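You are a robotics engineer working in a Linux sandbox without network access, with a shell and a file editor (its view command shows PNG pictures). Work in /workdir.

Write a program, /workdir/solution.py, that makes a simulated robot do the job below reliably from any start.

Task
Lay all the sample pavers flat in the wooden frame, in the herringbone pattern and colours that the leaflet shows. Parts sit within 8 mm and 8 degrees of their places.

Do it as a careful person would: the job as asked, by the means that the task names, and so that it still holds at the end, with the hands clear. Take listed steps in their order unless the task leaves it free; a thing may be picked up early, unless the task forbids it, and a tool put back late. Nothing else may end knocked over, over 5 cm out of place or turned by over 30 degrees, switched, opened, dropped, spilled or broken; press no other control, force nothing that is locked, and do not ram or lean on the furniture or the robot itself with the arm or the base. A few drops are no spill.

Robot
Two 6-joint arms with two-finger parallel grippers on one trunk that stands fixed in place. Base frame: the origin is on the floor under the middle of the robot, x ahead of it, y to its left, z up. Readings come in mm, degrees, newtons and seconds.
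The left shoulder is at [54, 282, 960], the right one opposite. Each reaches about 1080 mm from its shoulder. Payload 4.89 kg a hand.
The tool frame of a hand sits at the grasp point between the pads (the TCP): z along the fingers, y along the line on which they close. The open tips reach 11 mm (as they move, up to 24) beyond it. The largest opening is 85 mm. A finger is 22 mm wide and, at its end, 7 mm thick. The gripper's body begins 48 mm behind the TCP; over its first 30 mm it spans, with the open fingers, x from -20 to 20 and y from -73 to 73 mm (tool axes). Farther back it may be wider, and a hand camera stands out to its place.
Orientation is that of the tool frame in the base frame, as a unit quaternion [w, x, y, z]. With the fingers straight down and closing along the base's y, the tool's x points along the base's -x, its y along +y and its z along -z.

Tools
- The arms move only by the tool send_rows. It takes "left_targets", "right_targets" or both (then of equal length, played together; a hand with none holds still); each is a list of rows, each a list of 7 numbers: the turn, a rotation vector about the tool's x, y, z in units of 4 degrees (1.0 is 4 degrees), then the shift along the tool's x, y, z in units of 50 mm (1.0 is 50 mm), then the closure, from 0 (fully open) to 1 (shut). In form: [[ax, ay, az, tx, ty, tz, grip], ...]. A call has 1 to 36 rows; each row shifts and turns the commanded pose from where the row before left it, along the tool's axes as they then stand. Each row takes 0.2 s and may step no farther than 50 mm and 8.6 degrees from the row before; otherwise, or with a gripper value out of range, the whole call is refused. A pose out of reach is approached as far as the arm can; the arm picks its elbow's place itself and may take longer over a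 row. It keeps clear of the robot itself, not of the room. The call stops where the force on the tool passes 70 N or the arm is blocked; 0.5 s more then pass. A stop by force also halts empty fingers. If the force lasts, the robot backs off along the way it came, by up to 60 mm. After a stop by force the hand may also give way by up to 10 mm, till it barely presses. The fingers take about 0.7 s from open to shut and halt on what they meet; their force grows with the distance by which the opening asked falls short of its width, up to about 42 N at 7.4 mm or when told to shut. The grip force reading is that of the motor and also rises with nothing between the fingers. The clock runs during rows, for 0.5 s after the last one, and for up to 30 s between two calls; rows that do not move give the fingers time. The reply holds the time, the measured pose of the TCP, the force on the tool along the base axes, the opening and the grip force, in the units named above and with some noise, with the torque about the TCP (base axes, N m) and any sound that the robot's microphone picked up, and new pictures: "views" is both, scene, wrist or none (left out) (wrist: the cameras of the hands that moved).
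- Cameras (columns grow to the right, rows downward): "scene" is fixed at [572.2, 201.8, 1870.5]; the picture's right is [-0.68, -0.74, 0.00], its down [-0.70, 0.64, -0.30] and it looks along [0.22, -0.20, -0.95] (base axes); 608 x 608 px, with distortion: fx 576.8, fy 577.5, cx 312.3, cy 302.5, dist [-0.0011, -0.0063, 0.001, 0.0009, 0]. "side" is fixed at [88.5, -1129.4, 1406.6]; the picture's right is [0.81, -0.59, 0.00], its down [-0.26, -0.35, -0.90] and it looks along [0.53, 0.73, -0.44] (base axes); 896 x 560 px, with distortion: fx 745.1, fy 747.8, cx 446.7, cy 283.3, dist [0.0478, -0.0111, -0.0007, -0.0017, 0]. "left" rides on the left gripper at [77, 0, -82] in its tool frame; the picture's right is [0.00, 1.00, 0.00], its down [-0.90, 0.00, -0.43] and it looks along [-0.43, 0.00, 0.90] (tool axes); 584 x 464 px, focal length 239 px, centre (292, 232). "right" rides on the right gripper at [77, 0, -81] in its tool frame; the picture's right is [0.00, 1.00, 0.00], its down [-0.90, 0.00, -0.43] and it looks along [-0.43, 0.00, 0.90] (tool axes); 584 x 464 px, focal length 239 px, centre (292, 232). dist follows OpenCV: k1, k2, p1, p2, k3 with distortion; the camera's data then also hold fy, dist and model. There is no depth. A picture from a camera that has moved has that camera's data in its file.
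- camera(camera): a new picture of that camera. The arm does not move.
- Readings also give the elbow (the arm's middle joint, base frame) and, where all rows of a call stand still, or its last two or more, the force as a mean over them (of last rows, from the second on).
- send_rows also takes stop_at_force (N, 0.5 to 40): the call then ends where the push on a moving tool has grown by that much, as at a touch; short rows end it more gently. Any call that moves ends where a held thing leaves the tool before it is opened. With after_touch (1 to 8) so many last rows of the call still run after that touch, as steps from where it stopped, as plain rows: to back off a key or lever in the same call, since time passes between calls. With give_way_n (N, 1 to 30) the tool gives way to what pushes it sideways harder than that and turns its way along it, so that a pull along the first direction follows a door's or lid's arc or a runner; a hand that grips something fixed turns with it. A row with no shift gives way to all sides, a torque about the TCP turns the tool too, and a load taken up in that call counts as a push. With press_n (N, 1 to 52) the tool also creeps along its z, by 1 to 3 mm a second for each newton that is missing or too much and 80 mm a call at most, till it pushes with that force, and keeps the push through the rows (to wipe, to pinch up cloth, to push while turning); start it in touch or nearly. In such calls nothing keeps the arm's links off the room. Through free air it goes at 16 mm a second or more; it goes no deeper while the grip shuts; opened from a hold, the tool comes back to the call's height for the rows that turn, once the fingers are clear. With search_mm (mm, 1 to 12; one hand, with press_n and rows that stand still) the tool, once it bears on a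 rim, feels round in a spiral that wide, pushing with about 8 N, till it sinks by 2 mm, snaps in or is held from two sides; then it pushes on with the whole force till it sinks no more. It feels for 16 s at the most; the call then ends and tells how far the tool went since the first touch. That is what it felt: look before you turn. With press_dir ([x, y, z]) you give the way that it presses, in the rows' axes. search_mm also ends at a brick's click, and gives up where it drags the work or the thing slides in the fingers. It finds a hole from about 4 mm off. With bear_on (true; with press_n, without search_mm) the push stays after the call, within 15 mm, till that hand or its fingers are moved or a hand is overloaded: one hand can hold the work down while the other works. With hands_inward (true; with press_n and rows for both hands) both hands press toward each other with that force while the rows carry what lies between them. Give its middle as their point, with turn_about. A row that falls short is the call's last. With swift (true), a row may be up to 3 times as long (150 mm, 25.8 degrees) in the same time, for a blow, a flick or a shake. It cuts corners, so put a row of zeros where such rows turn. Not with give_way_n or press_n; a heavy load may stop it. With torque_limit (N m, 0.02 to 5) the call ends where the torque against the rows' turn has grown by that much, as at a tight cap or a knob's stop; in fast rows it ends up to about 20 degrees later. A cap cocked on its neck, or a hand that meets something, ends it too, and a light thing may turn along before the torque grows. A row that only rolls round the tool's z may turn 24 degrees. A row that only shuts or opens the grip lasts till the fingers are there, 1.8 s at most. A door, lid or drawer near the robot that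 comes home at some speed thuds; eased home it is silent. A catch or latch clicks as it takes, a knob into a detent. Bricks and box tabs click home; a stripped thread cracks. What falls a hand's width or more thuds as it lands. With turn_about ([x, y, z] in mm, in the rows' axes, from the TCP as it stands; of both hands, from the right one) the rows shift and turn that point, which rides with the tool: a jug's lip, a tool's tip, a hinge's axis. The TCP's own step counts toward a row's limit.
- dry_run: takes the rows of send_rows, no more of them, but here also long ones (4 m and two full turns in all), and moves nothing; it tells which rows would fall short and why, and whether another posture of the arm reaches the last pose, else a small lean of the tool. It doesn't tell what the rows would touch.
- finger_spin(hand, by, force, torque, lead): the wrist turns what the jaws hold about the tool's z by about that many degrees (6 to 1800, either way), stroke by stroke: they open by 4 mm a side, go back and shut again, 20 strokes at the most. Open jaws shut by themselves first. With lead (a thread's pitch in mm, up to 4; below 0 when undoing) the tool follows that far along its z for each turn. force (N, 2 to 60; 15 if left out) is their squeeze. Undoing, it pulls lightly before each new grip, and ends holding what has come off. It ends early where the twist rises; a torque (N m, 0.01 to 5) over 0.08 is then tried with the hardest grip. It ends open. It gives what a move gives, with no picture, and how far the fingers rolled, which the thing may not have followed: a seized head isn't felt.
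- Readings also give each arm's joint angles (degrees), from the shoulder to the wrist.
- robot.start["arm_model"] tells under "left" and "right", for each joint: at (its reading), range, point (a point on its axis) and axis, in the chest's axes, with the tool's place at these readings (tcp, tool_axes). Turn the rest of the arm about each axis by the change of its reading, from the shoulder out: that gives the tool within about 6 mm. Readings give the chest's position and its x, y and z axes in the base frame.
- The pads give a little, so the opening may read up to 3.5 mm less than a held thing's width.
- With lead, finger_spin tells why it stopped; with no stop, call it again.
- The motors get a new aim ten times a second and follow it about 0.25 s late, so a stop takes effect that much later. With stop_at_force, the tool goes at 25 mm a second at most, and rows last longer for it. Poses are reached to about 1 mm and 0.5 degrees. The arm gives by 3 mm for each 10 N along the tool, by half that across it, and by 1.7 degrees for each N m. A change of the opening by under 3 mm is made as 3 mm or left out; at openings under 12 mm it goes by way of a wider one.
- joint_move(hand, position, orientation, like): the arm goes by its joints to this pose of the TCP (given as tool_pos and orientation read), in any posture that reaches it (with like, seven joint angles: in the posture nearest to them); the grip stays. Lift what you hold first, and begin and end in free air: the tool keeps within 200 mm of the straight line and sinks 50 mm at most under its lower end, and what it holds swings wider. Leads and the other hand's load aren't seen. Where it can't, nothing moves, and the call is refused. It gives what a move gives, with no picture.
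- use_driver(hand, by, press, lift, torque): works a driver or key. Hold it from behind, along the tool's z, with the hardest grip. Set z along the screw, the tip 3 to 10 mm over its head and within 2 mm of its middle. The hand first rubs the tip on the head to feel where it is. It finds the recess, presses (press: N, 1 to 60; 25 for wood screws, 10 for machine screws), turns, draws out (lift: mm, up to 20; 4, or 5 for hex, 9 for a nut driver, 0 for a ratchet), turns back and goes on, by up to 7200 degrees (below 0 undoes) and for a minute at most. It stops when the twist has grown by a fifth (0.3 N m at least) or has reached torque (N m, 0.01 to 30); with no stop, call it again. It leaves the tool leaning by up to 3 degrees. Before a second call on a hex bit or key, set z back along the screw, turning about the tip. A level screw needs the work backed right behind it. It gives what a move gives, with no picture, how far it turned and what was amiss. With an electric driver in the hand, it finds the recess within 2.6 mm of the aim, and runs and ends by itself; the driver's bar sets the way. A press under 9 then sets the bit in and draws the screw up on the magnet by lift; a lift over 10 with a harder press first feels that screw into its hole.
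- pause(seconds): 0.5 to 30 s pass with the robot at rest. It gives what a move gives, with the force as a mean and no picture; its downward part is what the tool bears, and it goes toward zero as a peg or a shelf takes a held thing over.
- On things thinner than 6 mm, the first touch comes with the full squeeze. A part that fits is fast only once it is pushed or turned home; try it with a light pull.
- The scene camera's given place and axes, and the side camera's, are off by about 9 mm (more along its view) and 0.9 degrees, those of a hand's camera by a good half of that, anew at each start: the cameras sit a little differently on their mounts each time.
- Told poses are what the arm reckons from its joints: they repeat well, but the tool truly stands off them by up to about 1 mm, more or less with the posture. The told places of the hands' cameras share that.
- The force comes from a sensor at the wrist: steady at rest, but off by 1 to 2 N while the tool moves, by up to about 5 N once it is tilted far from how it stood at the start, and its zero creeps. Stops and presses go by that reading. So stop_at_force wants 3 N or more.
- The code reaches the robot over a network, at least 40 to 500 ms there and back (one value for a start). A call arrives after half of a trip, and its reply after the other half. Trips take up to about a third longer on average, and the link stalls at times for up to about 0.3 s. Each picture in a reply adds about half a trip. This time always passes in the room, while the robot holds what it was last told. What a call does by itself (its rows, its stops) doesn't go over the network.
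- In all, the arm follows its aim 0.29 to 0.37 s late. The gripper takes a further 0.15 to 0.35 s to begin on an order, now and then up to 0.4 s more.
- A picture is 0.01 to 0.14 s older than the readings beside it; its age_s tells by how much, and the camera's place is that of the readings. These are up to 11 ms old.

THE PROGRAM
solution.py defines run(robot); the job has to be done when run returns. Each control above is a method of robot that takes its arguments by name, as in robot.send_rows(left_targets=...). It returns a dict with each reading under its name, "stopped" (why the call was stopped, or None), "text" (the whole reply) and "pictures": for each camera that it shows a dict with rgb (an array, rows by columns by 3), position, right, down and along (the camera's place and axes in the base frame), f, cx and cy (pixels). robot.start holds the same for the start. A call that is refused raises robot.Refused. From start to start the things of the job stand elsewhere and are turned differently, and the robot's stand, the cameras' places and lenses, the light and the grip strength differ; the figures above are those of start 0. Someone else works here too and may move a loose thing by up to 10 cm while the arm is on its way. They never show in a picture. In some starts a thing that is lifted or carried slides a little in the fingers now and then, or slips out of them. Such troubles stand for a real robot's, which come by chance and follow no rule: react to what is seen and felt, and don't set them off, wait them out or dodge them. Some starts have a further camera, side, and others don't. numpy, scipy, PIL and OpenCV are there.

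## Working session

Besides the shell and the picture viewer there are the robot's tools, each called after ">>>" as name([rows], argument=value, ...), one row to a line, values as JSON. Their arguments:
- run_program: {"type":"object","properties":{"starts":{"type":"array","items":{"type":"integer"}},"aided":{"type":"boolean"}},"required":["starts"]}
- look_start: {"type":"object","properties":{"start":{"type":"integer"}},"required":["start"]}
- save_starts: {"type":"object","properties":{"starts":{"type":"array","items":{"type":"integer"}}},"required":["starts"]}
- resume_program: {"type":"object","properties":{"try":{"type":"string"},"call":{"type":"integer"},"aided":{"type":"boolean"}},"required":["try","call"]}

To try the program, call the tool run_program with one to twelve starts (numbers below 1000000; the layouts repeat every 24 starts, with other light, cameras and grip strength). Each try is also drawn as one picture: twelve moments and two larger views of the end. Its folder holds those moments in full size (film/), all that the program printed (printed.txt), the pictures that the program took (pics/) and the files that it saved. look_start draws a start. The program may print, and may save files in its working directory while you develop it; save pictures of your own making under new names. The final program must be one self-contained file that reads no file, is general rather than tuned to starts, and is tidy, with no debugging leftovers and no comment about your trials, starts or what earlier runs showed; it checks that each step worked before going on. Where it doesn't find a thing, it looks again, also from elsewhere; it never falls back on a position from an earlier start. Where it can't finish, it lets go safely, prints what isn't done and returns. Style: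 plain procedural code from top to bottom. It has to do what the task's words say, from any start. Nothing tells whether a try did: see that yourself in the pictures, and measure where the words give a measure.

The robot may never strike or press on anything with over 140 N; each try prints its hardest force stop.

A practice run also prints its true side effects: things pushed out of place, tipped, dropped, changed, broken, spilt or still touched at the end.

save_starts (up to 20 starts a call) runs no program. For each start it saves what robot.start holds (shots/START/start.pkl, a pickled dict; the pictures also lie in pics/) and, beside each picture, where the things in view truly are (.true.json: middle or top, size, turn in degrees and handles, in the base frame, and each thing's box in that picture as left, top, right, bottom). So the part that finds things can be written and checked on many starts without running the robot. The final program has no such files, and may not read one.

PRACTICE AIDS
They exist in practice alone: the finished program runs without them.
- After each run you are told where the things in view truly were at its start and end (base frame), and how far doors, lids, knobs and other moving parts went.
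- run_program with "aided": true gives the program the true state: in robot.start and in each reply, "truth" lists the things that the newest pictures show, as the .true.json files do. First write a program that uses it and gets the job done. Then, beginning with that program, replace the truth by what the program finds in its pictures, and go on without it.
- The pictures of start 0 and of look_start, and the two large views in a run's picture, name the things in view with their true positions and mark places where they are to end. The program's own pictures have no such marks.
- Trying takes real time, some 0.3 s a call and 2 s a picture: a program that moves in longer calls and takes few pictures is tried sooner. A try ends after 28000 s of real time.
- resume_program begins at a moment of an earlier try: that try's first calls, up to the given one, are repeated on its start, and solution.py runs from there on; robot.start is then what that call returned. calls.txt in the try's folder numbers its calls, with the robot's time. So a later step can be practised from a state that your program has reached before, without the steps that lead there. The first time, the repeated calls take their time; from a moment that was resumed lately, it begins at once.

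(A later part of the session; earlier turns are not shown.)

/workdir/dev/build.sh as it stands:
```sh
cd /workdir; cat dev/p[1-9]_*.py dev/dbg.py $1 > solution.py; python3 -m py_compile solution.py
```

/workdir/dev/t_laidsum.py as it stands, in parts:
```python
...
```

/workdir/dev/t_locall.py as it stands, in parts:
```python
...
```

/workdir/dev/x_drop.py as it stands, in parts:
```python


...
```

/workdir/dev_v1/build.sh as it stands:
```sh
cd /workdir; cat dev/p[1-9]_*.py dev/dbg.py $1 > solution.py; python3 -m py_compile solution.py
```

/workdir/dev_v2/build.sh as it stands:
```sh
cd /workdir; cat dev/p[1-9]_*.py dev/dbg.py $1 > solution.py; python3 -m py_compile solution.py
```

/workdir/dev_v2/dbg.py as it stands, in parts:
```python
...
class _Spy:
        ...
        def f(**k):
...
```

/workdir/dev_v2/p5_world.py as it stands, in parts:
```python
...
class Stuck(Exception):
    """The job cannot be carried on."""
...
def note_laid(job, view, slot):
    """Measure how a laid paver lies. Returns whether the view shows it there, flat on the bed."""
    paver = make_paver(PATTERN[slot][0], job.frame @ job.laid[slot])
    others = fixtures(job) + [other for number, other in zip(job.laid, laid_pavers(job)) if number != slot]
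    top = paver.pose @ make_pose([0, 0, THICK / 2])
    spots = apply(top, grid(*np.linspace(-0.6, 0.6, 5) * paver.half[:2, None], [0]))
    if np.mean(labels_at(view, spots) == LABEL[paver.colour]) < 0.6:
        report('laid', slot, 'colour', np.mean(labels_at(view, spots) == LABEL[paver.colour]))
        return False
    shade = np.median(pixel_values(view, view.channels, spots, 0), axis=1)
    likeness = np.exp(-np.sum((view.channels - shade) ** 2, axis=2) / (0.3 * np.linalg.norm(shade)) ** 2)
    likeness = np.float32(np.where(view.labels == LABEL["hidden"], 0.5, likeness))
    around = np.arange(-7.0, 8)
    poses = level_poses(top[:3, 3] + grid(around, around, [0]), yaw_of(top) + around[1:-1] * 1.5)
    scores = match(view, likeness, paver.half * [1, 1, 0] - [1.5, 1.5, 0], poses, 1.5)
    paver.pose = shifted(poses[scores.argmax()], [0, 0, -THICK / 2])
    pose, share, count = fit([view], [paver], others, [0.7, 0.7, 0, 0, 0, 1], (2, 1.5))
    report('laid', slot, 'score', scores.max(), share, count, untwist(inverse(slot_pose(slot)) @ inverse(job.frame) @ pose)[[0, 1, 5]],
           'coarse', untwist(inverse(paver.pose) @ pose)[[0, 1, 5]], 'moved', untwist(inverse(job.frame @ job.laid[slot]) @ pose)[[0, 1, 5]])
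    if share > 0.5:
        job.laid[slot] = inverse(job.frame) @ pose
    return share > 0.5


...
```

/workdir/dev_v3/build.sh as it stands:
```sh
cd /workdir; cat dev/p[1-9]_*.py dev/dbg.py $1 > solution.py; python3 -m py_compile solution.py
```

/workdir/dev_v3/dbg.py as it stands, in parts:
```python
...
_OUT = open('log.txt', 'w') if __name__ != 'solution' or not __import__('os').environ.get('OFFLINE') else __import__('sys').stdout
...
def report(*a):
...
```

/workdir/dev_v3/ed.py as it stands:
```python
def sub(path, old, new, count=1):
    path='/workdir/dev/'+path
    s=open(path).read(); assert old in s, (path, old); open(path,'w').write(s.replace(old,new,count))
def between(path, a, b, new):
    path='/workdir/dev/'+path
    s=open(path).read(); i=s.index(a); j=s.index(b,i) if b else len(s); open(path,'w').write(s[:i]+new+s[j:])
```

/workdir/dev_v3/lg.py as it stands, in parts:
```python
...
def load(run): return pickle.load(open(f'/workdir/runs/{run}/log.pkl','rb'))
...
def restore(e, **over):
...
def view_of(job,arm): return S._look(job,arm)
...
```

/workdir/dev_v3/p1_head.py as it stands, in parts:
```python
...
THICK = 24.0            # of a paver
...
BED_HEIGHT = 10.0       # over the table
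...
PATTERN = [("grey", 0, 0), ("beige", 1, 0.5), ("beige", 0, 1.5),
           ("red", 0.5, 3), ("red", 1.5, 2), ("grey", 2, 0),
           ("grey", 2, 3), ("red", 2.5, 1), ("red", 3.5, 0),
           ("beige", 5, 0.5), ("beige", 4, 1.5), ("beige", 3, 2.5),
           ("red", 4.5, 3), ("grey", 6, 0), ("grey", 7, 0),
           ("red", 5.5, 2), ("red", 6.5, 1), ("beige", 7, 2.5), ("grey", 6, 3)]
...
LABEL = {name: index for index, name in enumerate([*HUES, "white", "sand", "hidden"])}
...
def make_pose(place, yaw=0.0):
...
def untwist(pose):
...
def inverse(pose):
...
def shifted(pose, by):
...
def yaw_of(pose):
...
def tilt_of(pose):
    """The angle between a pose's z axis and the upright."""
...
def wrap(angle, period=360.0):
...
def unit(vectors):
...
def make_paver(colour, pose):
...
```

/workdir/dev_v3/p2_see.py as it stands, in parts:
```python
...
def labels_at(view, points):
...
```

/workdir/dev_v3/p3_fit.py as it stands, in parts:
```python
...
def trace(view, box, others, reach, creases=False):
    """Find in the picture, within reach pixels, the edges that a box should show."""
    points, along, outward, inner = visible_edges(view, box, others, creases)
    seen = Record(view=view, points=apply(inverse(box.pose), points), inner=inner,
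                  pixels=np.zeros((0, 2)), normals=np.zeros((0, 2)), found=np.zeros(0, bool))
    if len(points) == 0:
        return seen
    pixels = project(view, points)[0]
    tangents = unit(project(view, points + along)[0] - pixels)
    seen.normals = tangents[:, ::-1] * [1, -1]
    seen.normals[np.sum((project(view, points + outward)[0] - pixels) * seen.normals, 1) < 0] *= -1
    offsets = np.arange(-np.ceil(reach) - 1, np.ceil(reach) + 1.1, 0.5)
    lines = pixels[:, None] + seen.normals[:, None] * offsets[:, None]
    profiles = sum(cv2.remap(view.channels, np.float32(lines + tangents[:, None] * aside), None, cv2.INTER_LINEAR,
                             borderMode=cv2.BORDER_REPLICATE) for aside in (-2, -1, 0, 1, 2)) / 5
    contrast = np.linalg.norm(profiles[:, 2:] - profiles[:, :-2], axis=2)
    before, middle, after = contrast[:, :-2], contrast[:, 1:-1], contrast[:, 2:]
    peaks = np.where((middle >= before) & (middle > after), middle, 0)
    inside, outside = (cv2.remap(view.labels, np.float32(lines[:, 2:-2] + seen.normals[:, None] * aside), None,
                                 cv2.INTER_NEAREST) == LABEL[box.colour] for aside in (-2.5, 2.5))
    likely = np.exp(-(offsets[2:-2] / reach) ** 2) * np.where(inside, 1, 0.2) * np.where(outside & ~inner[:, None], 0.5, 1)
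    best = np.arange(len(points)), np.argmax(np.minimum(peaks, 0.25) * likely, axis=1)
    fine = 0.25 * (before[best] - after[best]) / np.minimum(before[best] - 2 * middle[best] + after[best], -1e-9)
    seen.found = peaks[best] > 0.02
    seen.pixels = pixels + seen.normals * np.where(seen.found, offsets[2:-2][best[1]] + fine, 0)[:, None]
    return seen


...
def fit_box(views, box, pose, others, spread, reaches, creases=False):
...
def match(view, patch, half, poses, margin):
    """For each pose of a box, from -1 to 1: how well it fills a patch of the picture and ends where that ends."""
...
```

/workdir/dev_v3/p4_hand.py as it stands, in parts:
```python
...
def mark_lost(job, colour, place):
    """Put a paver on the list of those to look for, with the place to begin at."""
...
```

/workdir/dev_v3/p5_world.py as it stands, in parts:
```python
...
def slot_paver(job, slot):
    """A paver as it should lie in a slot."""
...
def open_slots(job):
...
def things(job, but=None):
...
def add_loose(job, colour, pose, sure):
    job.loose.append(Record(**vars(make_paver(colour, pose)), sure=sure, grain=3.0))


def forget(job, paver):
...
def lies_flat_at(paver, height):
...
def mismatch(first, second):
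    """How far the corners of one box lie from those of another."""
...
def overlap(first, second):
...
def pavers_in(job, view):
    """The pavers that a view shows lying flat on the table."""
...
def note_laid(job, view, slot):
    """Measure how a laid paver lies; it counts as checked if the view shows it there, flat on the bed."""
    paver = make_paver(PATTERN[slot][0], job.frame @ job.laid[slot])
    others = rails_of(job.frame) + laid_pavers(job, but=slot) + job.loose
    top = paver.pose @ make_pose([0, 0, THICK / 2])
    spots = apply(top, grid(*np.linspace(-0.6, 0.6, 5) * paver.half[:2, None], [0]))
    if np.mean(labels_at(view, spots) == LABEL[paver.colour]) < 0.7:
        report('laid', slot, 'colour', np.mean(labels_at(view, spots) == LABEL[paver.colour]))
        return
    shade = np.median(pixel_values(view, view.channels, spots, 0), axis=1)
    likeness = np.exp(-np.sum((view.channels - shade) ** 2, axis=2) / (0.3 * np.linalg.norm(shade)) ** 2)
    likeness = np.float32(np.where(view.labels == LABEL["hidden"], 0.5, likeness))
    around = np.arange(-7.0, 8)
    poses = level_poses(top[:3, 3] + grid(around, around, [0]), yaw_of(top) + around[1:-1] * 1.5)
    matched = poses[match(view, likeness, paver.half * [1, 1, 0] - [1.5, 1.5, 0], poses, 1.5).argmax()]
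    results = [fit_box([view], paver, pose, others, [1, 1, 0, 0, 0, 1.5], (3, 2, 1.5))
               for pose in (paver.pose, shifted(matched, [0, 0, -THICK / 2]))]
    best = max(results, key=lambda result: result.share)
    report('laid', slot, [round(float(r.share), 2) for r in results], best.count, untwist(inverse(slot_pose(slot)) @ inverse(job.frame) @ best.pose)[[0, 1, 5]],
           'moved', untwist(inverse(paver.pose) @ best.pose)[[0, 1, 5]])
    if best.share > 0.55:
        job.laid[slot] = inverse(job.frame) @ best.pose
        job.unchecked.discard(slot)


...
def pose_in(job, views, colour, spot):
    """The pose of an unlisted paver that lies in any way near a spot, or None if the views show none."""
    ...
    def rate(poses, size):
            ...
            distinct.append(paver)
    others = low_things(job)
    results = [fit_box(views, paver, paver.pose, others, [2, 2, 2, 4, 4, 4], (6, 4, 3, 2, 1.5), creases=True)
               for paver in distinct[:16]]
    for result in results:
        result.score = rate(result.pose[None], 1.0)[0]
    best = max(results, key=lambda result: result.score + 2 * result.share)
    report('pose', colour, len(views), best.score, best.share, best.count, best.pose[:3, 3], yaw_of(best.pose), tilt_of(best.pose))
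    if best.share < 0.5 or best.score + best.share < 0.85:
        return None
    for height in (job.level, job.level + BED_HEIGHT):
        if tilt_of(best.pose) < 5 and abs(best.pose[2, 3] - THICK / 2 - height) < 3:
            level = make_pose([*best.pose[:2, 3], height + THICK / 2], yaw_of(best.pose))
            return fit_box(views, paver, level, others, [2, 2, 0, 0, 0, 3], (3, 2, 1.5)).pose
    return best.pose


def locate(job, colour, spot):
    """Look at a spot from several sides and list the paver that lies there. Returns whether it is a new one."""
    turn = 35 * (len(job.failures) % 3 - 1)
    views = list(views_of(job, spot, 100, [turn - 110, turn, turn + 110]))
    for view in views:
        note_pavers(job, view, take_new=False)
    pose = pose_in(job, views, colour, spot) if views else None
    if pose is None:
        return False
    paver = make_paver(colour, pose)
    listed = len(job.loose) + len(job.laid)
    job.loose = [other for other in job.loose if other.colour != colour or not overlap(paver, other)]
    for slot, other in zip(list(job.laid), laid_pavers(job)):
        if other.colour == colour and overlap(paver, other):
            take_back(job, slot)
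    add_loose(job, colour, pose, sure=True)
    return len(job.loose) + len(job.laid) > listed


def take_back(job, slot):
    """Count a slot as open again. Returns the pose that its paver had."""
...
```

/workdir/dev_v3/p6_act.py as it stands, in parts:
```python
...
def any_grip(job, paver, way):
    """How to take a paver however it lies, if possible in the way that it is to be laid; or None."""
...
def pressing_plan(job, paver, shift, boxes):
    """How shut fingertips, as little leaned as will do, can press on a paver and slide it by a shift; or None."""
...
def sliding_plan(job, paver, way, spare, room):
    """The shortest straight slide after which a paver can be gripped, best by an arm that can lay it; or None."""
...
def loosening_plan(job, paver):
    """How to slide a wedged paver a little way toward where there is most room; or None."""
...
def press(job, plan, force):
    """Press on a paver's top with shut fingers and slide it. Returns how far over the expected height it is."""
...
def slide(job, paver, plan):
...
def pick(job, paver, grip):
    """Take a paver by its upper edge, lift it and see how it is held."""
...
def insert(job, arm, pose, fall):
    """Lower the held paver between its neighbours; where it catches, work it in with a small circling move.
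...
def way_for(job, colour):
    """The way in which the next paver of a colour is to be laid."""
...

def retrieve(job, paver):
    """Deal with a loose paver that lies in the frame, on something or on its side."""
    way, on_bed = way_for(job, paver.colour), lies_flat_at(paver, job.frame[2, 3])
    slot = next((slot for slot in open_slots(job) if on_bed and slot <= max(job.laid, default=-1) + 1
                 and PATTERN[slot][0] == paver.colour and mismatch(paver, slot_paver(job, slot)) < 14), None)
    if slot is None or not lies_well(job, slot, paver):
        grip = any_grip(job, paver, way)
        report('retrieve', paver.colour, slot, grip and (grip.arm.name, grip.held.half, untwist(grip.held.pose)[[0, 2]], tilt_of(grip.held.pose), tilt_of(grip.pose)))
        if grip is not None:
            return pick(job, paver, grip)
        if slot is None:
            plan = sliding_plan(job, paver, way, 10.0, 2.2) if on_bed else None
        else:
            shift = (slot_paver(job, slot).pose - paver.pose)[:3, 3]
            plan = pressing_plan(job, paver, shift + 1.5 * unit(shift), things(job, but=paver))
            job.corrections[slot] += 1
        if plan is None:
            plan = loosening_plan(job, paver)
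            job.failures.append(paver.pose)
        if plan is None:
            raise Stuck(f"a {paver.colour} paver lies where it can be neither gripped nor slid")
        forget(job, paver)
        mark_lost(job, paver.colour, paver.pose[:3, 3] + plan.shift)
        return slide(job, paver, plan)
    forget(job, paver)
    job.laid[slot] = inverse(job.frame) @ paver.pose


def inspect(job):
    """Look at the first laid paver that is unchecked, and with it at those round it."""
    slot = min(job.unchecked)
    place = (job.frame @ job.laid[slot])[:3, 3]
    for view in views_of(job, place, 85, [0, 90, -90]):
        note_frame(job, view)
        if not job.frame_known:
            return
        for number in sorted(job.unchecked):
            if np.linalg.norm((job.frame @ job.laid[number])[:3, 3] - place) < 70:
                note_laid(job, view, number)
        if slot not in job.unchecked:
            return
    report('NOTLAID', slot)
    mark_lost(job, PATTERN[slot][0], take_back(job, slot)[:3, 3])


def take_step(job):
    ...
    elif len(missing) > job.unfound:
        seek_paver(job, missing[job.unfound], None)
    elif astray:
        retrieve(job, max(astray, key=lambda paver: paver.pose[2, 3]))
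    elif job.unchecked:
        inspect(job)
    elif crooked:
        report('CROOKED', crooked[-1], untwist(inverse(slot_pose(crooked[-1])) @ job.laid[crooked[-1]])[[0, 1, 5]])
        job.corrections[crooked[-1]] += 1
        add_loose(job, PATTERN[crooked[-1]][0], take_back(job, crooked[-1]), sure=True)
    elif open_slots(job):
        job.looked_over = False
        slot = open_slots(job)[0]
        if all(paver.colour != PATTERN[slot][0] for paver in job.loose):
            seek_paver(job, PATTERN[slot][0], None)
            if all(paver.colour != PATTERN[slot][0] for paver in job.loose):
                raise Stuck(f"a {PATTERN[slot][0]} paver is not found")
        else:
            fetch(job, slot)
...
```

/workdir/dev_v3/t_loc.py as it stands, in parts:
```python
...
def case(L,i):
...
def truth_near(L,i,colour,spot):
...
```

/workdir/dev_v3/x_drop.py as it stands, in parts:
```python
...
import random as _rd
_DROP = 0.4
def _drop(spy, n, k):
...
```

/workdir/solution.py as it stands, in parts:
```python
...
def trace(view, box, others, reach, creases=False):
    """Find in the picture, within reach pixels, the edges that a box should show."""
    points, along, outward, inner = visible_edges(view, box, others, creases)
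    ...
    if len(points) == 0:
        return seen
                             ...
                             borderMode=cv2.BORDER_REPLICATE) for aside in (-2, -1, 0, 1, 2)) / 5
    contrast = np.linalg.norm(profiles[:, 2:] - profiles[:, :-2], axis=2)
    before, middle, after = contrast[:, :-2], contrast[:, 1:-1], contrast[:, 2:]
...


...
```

```bash
cd /workdir; cat > dev/ev_grey.sh <<'E'
cd /workdir
(python3 dev/t_laidall.py /tmp/a.pkl 015_start65 015_start66 015_start67 015_start68 014_start13 013_start10 013_start3; python3 dev/t_locall.py 015_start65 015_start66 014_start13 014_start16) > /tmp/a.txt &
(python3 dev/t_laidall.py /tmp/b.pkl 015_start69 015_start70 015_start71 015_start74 014_start15 014_start16 013_start11; python3 dev/t_locall.py 015_start74 014_start14 014_start15) > /tmp/b.txt; wait
python3 dev/t_laidsum.py | grep -A3 "^grey" | grep -v "prior\| m rms"; cat /tmp/a.txt /tmp/b.txt
E
time sh dev/ev_grey.sh; sed -i 's/contrast = np.linalg.norm(profiles\[:, 2:\] - profiles\[:, :-2\], axis=2)/contrast = np.linalg.norm((profiles[:, 2:] - profiles[:, :-2]) * [1, 1, 3 if box.colour == "grey" else 1], axis=2)/' solution.py; grep -c 'else 1\], axis' solution.py; sh dev/ev_grey.sh
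```

```text
grey good 142 score [0.69 0.75 0.81 0.9 ] col [0.96 0.99]
    e rms [0.69 0.58 0.54] max [3.68 2.82 2.66]
grey poor 15 score [0.77 0.77 0.78 0.87] col [1. 1.]
    e rms [1.26 0.78 1.37] max [2.58 1.46 4.59]
015_start65 489 grey ['0.75', '0.56', '187'] [733.0, -155.0, 762.0] 0 ([-0.0, 0.9, 4.3], 12.8)
015_start65 503 grey ['0.44', '0.63', '171'] [733.0, -150.0, 762.0] 0 ([0.7, 0.3, 2.2], 6.0)
015_start65 516 grey ['0.42', '0.69', '178'] [734.0, -149.0, 762.0] 0 ([0.8, -0.1, 2.7], 10.4)
015_start65 531 grey ['0.82', '0.72', '142'] [734.0, -150.0, 762.0] 0 ([-0.3, -1.5, -0.7], 14.9)
015_start65 8 cases
015_start66 435 grey ['0.83', '0.54', '190'] [733.0, -155.0, 762.0] 0 ([0.5, 0.1, 3.9], 11.8)
015_start66 456 grey ['0.77', '0.58', '216'] [733.0, -155.0, 762.0] 0 ([-0.4, -0.8, 6.2], 18.4)
015_start66 475 grey ['0.46', '0.69', '179'] [734.0, -151.0, 762.0] 0 ([0.6, 1.5, 1.0], 5.7)
015_start66 496 grey ['0.8', '0.59', '124'] [736.0, -152.0, 762.0] 0 ([-1.3, 0.5, 2.2], 10.1)
015_start66 5 cases
014_start13 13 cases
014_start16 9 cases
015_start74 175 grey ['0.82', '0.69', '186'] [733.0, 62.0, 762.0] 0 ([-1.0, 1.0, 1.8], 6.0)
015_start74 3 cases
014_start14 10 cases
014_start15 13 cases
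1
grey good 157 score [0.69 0.75 0.8  0.9 ] col [0.96 1.  ]
    e rms [0.39 0.42 0.43] max [1.06 1.24 1.68]
015_start65 531 grey ['0.82', '0.75', '142'] [734.0, -150.0, 762.0] 0 ([-0.3, -1.4, -0.7], 14.7)
015_start65 8 cases
015_start66 435 grey ['0.81', '0.7', '168'] [733.0, -155.0, 762.0] 0 ([0.2, 0.4, 0.8], 10.1)
015_start66 456 grey ['0.78', '0.77', '186'] [733.0, -155.0, 762.0] 0 ([0.1, -0.6, 1.3], 6.3)
015_start66 5 cases
014_start13 13 cases
014_start16 9 cases
015_start74 3 cases
014_start14 10 cases
014_start15 13 cases
real	2m30.758s
user	4m22.456s
sys	0m11.532s
```

```bash
cd /workdir; cat > dev/t_fetch.py <<'E'
import sys; sys.path.insert(0,'/workdir/dev')
from lg import *
S.report=lambda *a:None
E=[];H=[]
for run in sys.argv[1:]:
    L=load(run); R=[]
    for i,e in enumerate(L):
        if e['who'] not in('fetch','pick','lay') or not e['truth']: continue
        job,arm=restore(e)
        if e['who']!='fetch':
            if arm.held is not None and arm.held.colour=='grey':
                v=view_of(job,arm); r=fit_box([v],arm.held,v.tool@arm.held.pose,[],[2, 0.5, 0.5, 0, 0.2, 0.3], (4, 2, 1.5), creases=True)
                d=min((r.pose[:3,3]-t['centre'] for t in e['truth']),key=np.linalg.norm)
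                if np.linalg.norm(d)<9: H.append([r.share,*d])
            continue
        p=min(job.loose,key=lambda p:np.linalg.norm(p.pose[:2,3]-arm.pose[:2,3]))
        if p.colour!='grey': continue
        v=view_of(job,arm); f=[q for q in pavers_in(job,v) if q.colour=='grey' and overlap(p,q)]
        if not f: continue
        t=min(e['truth'],key=lambda t:np.linalg.norm(f[0].pose[:3,3]-t['centre']))
        if np.linalg.norm(f[0].pose[:3,3]-t['centre'])<10: R.append([*(f[0].pose[:2,3]-t['centre'][:2]),wrap(yaw_of(f[0].pose)-t['yaw'],90),f[0].share])
    R=np.array(R); R[:,:2]-=np.median(R[:,:2],0); E+=list(R)
E=np.array(E);H=np.array(H); print(len(E),'rms',np.sqrt((E**2).mean(0)),'max',abs(E).max(0),'minshare',np.sort(E[:,3])[:4],'| held',len(H),np.sort(H[:,0])[:6],np.median(H[:,0]),H[:,1:].std(0))
E
R="015_start65 015_start66 015_start67 015_start68 015_start69 015_start70 015_start71 015_start74 014_start13 014_start15"
python3 dev/t_fetch.py $R; sh dev/build.sh;  python3 dev/t_fetch.py $R
```

```text
67 rms [0.36 0.37 1.55 0.88] max [ 1.26  1.3  11.59  1.  ] minshare [0.22 0.76 0.77 0.77] | held 115 [0.73 0.78 0.8  0.81 0.82 0.84] 0.9830508474576272 [0.46 0.5  0.74]
67 rms [0.36 0.33 0.55 0.87] max [0.87 1.06 1.32 1.  ] minshare [0.73 0.76 0.76 0.76] | held 115 [0.54 0.55 0.55 0.56 0.59 0.66] 0.8245614035087719 [0.46 0.49 0.75]
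```

```bash
cd /workdir/dev; python3 - <<'E'
from ed import *
sub('p3_fit.py','''    contrast = np.linalg.norm(profiles[:, 2:] - profiles[:, :-2], axis=2)
''','''    if box.colour == "grey":        # only brightness tells it from a dark joint, but shadows on the table would mislead
        profiles[inner | (labels_at(view, points + 5 * outward) != LABEL["table"]), :, 2] *= 3
    contrast = np.linalg.norm(profiles[:, 2:] - profiles[:, :-2], axis=2)
''')
between('p5_world.py','''    if best.share < 0.5 or best.score + best.share < 0.85:''','def locate(','''    if best.share < 0.5 or best.score + best.share < 0.85:
        return None
    for height in (job.level, job.level + BED_HEIGHT):
        slant, rise = tilt_of(best.pose), abs(best.pose[2, 3] - THICK / 2 - height)
        if slant < 20 and rise < 7:
            level = make_pose([*best.pose[:2, 3], height + THICK / 2], yaw_of(best.pose))
            flat = fit_box(views, paver, level, others, [2, 2, 0, 0, 0, 3], (4, 3, 2, 1.5), creases=True)
            report('flat', flat.share, rate(flat.pose[None], 1.0)[0])
            if slant < 5 and rise < 3 or flat.share > best.share - 0.08:
                return flat.pose
    return best.pose


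''')
sub('p5_world.py','''    matched = poses[match(view, likeness, paver.half * [1, 1, 0] - [1.5, 1.5, 0], poses, 1.5).argmax()]
    results = [fit_box([view], paver, pose, others, [1, 1, 0, 0, 0, 1.5], (3, 2, 1.5))
               for pose in (paver.pose, shifted(matched, [0, 0, -THICK / 2]))]
''','''    scores = match(view, likeness, paver.half * [1, 1, 0] - [1.5, 1.5, 0], poses, 1.5)
    matched = make_paver(paver.colour, shifted(poses[scores.argmax()], [0, 0, -THICK / 2]))
    results = [fit_box([view], paver, pose, others, [1, 1, 0, 0, 0, 1.5], (3, 2, 1.5)) for pose in (paver.pose, matched.pose)]
''')
sub('p5_world.py','''        job.laid[slot] = inverse(job.frame) @ best.pose
        job.unchecked.discard(slot)''','''        job.laid[slot] = inverse(job.frame) @ best.pose
    if best.share > 0.55 or scores.max() > 0.7 and mismatch(paver, matched) < 4:
        job.unchecked.discard(slot)''')
E
cd ..; sh dev/build.sh; R="015_start65 015_start66 015_start67 015_start68 015_start69 015_start70 015_start71 015_start74 014_start13 014_start15"
python3 dev/t_fetch.py $R; sh dev/ev_grey.sh; (python3 dev/t_locall.py 010_start1 010_start3 011_start9 & python3 dev/t_locall.py 010_start5 010_start6; wait)
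```

```text
67 rms [0.36 0.33 0.56 0.87] max [0.93 1.06 1.32 1.  ] minshare [0.73 0.76 0.76 0.76] | held 115 [0.73 0.78 0.8  0.81 0.84 0.84] 0.9827586206896551 [0.46 0.5  0.74]
grey good 157 score [0.69 0.75 0.8  0.9 ] col [0.96 1.  ]
    e rms [0.39 0.42 0.43] max [1.06 1.24 1.68]
015_start65 8 cases
015_start66 5 cases
014_start13 13 cases
014_start16 9 cases
015_start74 3 cases
014_start14 10 cases
014_start15 13 cases
010_start5 15 cases
010_start6 11 cases
010_start1 11 cases
010_start3 7 cases
011_start9 10 cases
```

```bash
cd /workdir/dev; python3 - <<'E'
from ed import *
between('p6_act.py','def retrieve(','def inspect(','''def retrieve(job, paver):
    """Deal with a loose paver that lies in the frame, on something or on its side."""
    way, on_bed = way_for(job, paver.colour), lies_flat_at(paver, job.frame[2, 3])
    for slot in open_slots(job):
        if on_bed and slot <= max(job.laid, default=-1) + 1 and PATTERN[slot][0] == paver.colour \\
                and mismatch(paver, slot_paver(job, slot)) < 14:
            forget(job, paver)
            job.laid[slot] = inverse(job.frame) @ paver.pose
            report('retrieve', paver.colour, 'in slot', slot)
            return
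    grip = any_grip(job, paver, way)
    report('retrieve', paver.colour, grip and (grip.arm.name, grip.held.half, untwist(grip.held.pose)[[0, 2]], tilt_of(grip.held.pose), tilt_of(grip.pose)))
    if grip is not None:
        pick(job, paver, grip)
        return
    plan = sliding_plan(job, paver, way, 10.0, 2.2) if on_bed else None
    if plan is None:
        plan = loosening_plan(job, paver)
        job.failures.append(paver.pose)
    if plan is None:
        raise Stuck(f"a {paver.colour} paver lies where it can be neither gripped nor slid")
    forget(job, paver)
    mark_lost(job, paver.colour, paver.pose[:3, 3] + plan.shift)
    slide(job, paver, plan)


def straighten(job, slot):
    """Slide a laid paver by its top to the middle of its slot; take it out if it is turned or sliding has not helped."""
    job.corrections[slot] += 1
    target = slot_paver(job, slot)
    paver = add_loose(job, target.colour, take_back(job, slot), sure=True)
    turned = abs(wrap(yaw_of(paver.pose) - yaw_of(target.pose), 90)) > 4
    grip = any_grip(job, paver, job.ways[slot]) if turned or job.corrections[slot] % 3 == 0 else None
    if grip is not None:
        pick(job, paver, grip)
        return
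    forget(job, paver)
    shift = (target.pose - paver.pose)[:3, 3]
    plan = pressing_plan(job, paver, shift + unit(shift), things(job))
    job.laid[slot] = inverse(job.frame) @ shifted(paver.pose, shift * (plan is not None))
    job.unchecked.add(slot)
    if plan is not None:
        press(job, plan, 4.0)


''')
sub('p6_act.py','''        job.corrections[crooked[-1]] += 1
        add_loose(job, PATTERN[crooked[-1]][0], take_back(job, crooked[-1]), sure=True)
''','''        straighten(job, crooked[-1])
''')
sub('p5_world.py','''sure=sure, grain=3.0))
''','''sure=sure, grain=3.0))
    return job.loose[-1]
''')
E
cd ..; sh dev/build.sh; cat > dev/t_locfalse.py <<'E'
import sys; sys.path.insert(0,'/workdir/dev')
from t_loc import *
import io
for run in sys.argv[1:]:
    L=load(run)
    for i,e in enumerate(L):
        if 'locate' not in e: continue
        k,colour,spot=e['locate']; t=truth_near(L,i,colour,spot)
        if t is not None and np.linalg.norm(np.array(t['centre'])-spot)<45: continue
        job,views,colour,spot=case(L,i)
        S._OUT=io.StringIO(); pose=pose_in(job,views,colour,spot); txt=S._OUT.getvalue().split()
        if pose is None or float(txt[4])<0.75: print(run,e['n'],colour,spot[:2].round(),txt[4:7],pose is not None)
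E
(python3 dev/t_locfalse.py 010_start1 010_start3 011_start9 015_start65 015_start66 015_start74 014_start13 & python3 dev/t_locfalse.py 010_start5 010_start6 014_start14 014_start15 014_start16; wait)
```

```text
010_start5 582 grey [586. -75.] ['0.09', '0.2', '237'] False
010_start3 474 grey [577. 262.] ['-0.02', '0.26', '180'] False
015_start66 429 grey [587. -71.] ['0.19', '0.23', '229'] False
015_start66 450 grey [587. -77.] ['0.1', '0.21', '246'] False
015_start66 469 grey [587. -78.] ['0.04', '0.39', '225'] False
015_start66 490 grey [587. -70.] ['0.11', '0.28', '236'] False
015_start66 509 grey [ 585. -101.] ['0.12', '0.16', '209'] False
015_start74 169 grey [586.   5.] ['-0.08', '0.39', '220'] False
015_start74 188 grey [586. -20.] ['0.03', '0.27', '224'] False
```

```bash
cd /workdir; cp dev/x_drop.py dev/x_off.py; sed -i 's/_DROP = 0.4/_DROP = 0.15/' dev/x_off.py; cat >> dev/x_off.py <<'E'
_roomiest = roomiest_pose
def roomiest_pose(job, slot):
    p = _roomiest(job, slot); rng = _J.get('rng') or _rd.Random(1)
    if rng.random() > 0.4: return p
    d = [rng.uniform(0, 5), rng.uniform(-2.5, 2.5), 0]; yaw = rng.uniform(-3, 3)
    report('OFFSET', slot, np.array(d), yaw)
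    return shifted(p, job.frame[:3, :3] @ d) @ make_pose([0, 0, 0], yaw)
E
sh dev/build.sh dev/x_off.py
```

```text
(no output)
```

>>> run_program(starts=[96,100,113,114], aided=true)

```text
start 96: the program ran to its end; ended at 986 s after 475 calls; force stops 0; side effects: none; picture: runs/016_start96/film.png
truly, at the start (base frame, mm): grey half paver middle [948.0, 73.0, 752.0], turned 56.0 degrees; beige paver middle [643.0, -220.0, 752.0], turned 96.0 degrees; beige paver middle [939.0, 178.0, 752.0], turned -51.0 degrees; grey half paver middle [620.0, 159.0, 752.0], turned -6.0 degrees; red paver middle [935.0, -323.0, 752.0], turned 58.0 degrees; red paver middle [721.0, 222.0, 752.0], turned 104.0 degrees; red paver middle [743.0, 363.0, 752.0], turned 100.0 degrees; red paver middle [766.0, -289.0, 752.0], turned -176.0 degrees; grey half paver middle [752.0, -450.0, 752.0], turned 76.0 degrees; beige paver middle [956.0, -475.0, 752.0], turned 21.0 degrees; beige paver middle [845.0, 280.0, 752.0], turned -112.0 degrees; beige paver middle [733.0, -548.0, 752.0], turned 24.0 degrees; grey half paver middle [789.0, 169.0, 752.0], turned -82.0 degrees; grey half paver middle [636.0, 85.0, 752.0], turned -51.0 degrees; red paver middle [1072.0, 386.0, 752.0], turned -40.0 degrees; red paver middle [650.0, -335.0, 752.0], turned 16.0 degrees
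truly, at the end (base frame, mm): grey half paver middle [733.0, -155.0, 762.0], turned 91.0 degrees; beige paver middle [835.0, 51.0, 762.0], turned 180.0 degrees; beige paver middle [795.0, 94.0, 762.0], turned 1.0 degrees; grey half paver middle [733.0, 10.0, 762.0], turned -1.0 degrees; red paver middle [858.0, -53.0, 762.0], turned 90.0 degrees; red paver middle [773.0, 31.0, 762.0], turned 90.0 degrees; red paver middle [816.0, -9.0, 762.0], turned -90.0 degrees; red paver middle [733.0, 71.0, 762.0], turned -90.0 degrees; grey half paver middle [858.0, -197.0, 762.0], turned -90.0 degrees; beige paver middle [754.0, -32.0, 762.0], turned -2.0 degrees; beige paver middle [796.0, -73.0, 762.0], turned 179.0 degrees; beige paver middle [754.0, -197.0, 762.0], turned 0.0 degrees; grey half paver middle [857.0, 10.0, 762.0], turned 180.0 degrees; grey half paver middle [859.0, 95.0, 762.0], turned 0.0 degrees; red paver middle [775.0, -135.0, 762.0], turned 90.0 degrees; red paver middle [817.0, -175.0, 762.0], turned 91.0 degrees
All pavers are laid.
real 727 cpu 44 robot 985

start 100: the program ran to its end; ended at 1079 s after 557 calls; force stops 0; side effects: none; picture: runs/016_start100/film.png
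truly, at the start (base frame, mm): grey half paver middle [634.0, -33.0, 752.0], turned 97.0 degrees; beige paver middle [636.0, -282.0, 752.0], turned -76.0 degrees; beige paver middle [924.0, 97.0, 752.0], turned 4.0 degrees; grey half paver middle [771.0, 365.0, 752.0], turned 43.0 degrees; red paver middle [966.0, -473.0, 752.0], turned 169.0 degrees; red paver middle [775.0, 104.0, 752.0], turned 83.0 degrees; red paver middle [964.0, 183.0, 752.0], turned 16.0 degrees; red paver middle [743.0, -400.0, 752.0], turned 6.0 degrees; grey half paver middle [812.0, -529.0, 752.0], turned -171.0 degrees; beige paver middle [968.0, -383.0, 752.0], turned -130.0 degrees; beige paver middle [765.0, 238.0, 752.0], turned 177.0 degrees; beige paver middle [861.0, -447.0, 752.0], turned -4.0 degrees; grey half paver middle [640.0, 294.0, 752.0], turned 35.0 degrees; grey half paver middle [960.0, -21.0, 752.0], turned 168.0 degrees; red paver middle [673.0, 139.0, 752.0], turned 112.0 degrees; red paver middle [694.0, -503.0, 752.0], turned 2.0 degrees
truly, at the end (base frame, mm): grey half paver middle [858.0, -6.0, 762.0], turned 91.0 degrees; beige paver middle [836.0, -46.0, 762.0], turned 0.0 degrees; beige paver middle [796.0, -5.0, 762.0], turned 1.0 degrees; grey half paver middle [732.0, -88.0, 762.0], turned 3.0 degrees; red paver middle [774.0, -233.0, 762.0], turned -91.0 degrees; red paver middle [817.0, -110.0, 762.0], turned -90.0 degrees; red paver middle [774.0, -69.0, 762.0], turned 90.0 degrees; red paver middle [857.0, -151.0, 762.0], turned 90.0 degrees; grey half paver middle [858.0, -88.0, 762.0], turned -91.0 degrees; beige paver middle [837.0, -213.0, 762.0], turned -179.0 degrees; beige paver middle [755.0, -131.0, 762.0], turned 179.0 degrees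; beige paver middle [796.0, -172.0, 762.0], turned -1.0 degrees; grey half paver middle [858.0, -255.0, 762.0], turned 90.0 degrees; grey half paver middle [732.0, -254.0, 762.0], turned 179.0 degrees; red paver middle [733.0, -193.0, 762.0], turned 89.0 degrees; red paver middle [815.0, -275.0, 762.0], turned 90.0 degrees
All pavers are laid.
real 823 cpu 50 robot 1079

start 113: the program ran to its end; ended at 1093 s after 532 calls; force stops 0; side effects: none; picture: runs/016_start113/film.png
truly, at the start (base frame, mm): grey half paver middle [841.0, 430.0, 752.0], turned -147.0 degrees; beige paver middle [744.0, -543.0, 752.0], turned 53.0 degrees; beige paver middle [714.0, 430.0, 752.0], turned 1.0 degrees; grey half paver middle [771.0, 183.0, 752.0], turned -5.0 degrees; red paver middle [915.0, -419.0, 752.0], turned -104.0 degrees; red paver middle [624.0, 360.0, 752.0], turned 71.0 degrees; red paver middle [846.0, 279.0, 752.0], turned -86.0 degrees; red paver middle [827.0, -303.0, 752.0], turned -146.0 degrees; grey half paver middle [714.0, -309.0, 752.0], turned -94.0 degrees; beige paver middle [945.0, -211.0, 752.0], turned 63.0 degrees; beige paver middle [773.0, 320.0, 752.0], turned 73.0 degrees; beige paver middle [1036.0, -436.0, 752.0], turned -159.0 degrees; grey half paver middle [955.0, 62.0, 752.0], turned -131.0 degrees; grey half paver middle [916.0, 221.0, 752.0], turned 25.0 degrees; red paver middle [649.0, 209.0, 752.0], turned 110.0 degrees; red paver middle [809.0, -410.0, 752.0], turned 93.0 degrees
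truly, at the end (base frame, mm): grey half paver middle [734.0, 14.0, 762.0], turned 179.0 degrees; beige paver middle [837.0, -114.0, 762.0], turned 0.0 degrees; beige paver middle [794.0, -73.0, 762.0], turned 1.0 degrees; grey half paver middle [858.0, 94.0, 762.0], turned -1.0 degrees; red paver middle [818.0, -176.0, 762.0], turned -89.0 degrees; red paver middle [732.0, -92.0, 762.0], turned 90.0 degrees; red paver middle [815.0, -8.0, 762.0], turned 89.0 degrees; red paver middle [734.0, 75.0, 762.0], turned -90.0 degrees; grey half paver middle [858.0, -154.0, 762.0], turned 1.0 degrees; beige paver middle [836.0, 53.0, 762.0], turned 0.0 degrees; beige paver middle [795.0, 95.0, 762.0], turned 0.0 degrees; beige paver middle [753.0, -196.0, 762.0], turned 180.0 degrees; grey half paver middle [733.0, -154.0, 762.0], turned -89.0 degrees; grey half paver middle [857.0, 11.0, 762.0], turned -178.0 degrees; red paver middle [775.0, 34.0, 762.0], turned 90.0 degrees; red paver middle [857.0, -51.0, 762.0], turned -90.0 degrees
All pavers are laid.
real 818 cpu 58 robot 1093

start 114: the program ran to its end; ended at 1050 s after 570 calls; force stops 0; side effects: none; picture: runs/016_start114/film.png
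truly, at the start (base frame, mm): grey half paver middle [1031.0, 248.0, 752.0], turned -173.0 degrees; beige paver middle [739.0, -305.0, 752.0], turned 142.0 degrees; beige paver middle [811.0, 341.0, 752.0], turned -121.0 degrees; grey half paver middle [644.0, 350.0, 752.0], turned 145.0 degrees; red paver middle [641.0, -191.0, 752.0], turned -101.0 degrees; red paver middle [630.0, 176.0, 752.0], turned -71.0 degrees; red paver middle [771.0, 175.0, 752.0], turned -16.0 degrees; red paver middle [631.0, -57.0, 752.0], turned -180.0 degrees; grey half paver middle [752.0, -510.0, 752.0], turned 98.0 degrees; beige paver middle [908.0, -367.0, 752.0], turned 105.0 degrees; beige paver middle [623.0, 61.0, 752.0], turned -65.0 degrees; beige paver middle [1000.0, -484.0, 752.0], turned -60.0 degrees; grey half paver middle [681.0, 453.0, 752.0], turned -137.0 degrees; grey half paver middle [892.0, 193.0, 752.0], turned -36.0 degrees; red paver middle [675.0, 258.0, 752.0], turned 2.0 degrees; red paver middle [928.0, -276.0, 752.0], turned -176.0 degrees
truly, at the end (base frame, mm): grey half paver middle [732.0, -154.0, 762.0], turned 180.0 degrees; beige paver middle [794.0, 96.0, 762.0], turned -180.0 degrees; beige paver middle [796.0, -73.0, 762.0], turned 0.0 degrees; grey half paver middle [859.0, 11.0, 762.0], turned 90.0 degrees; red paver middle [774.0, 33.0, 762.0], turned -90.0 degrees; red paver middle [734.0, -93.0, 762.0], turned -90.0 degrees; red paver middle [816.0, -11.0, 762.0], turned 89.0 degrees; red paver middle [732.0, 74.0, 762.0], turned -90.0 degrees; grey half paver middle [858.0, -156.0, 762.0], turned 179.0 degrees; beige paver middle [838.0, -113.0, 762.0], turned 180.0 degrees; beige paver middle [836.0, 52.0, 762.0], turned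 2.0 degrees; beige paver middle [754.0, -196.0, 762.0], turned 0.0 degrees; grey half paver middle [731.0, 12.0, 762.0], turned 180.0 degrees; grey half paver middle [858.0, 94.0, 762.0], turned 0.0 degrees; red paver middle [816.0, -175.0, 762.0], turned 88.0 degrees; red paver middle [858.0, -51.0, 762.0], turned -91.0 degrees
All pavers are laid.
real 807 cpu 70 robot 1050
```

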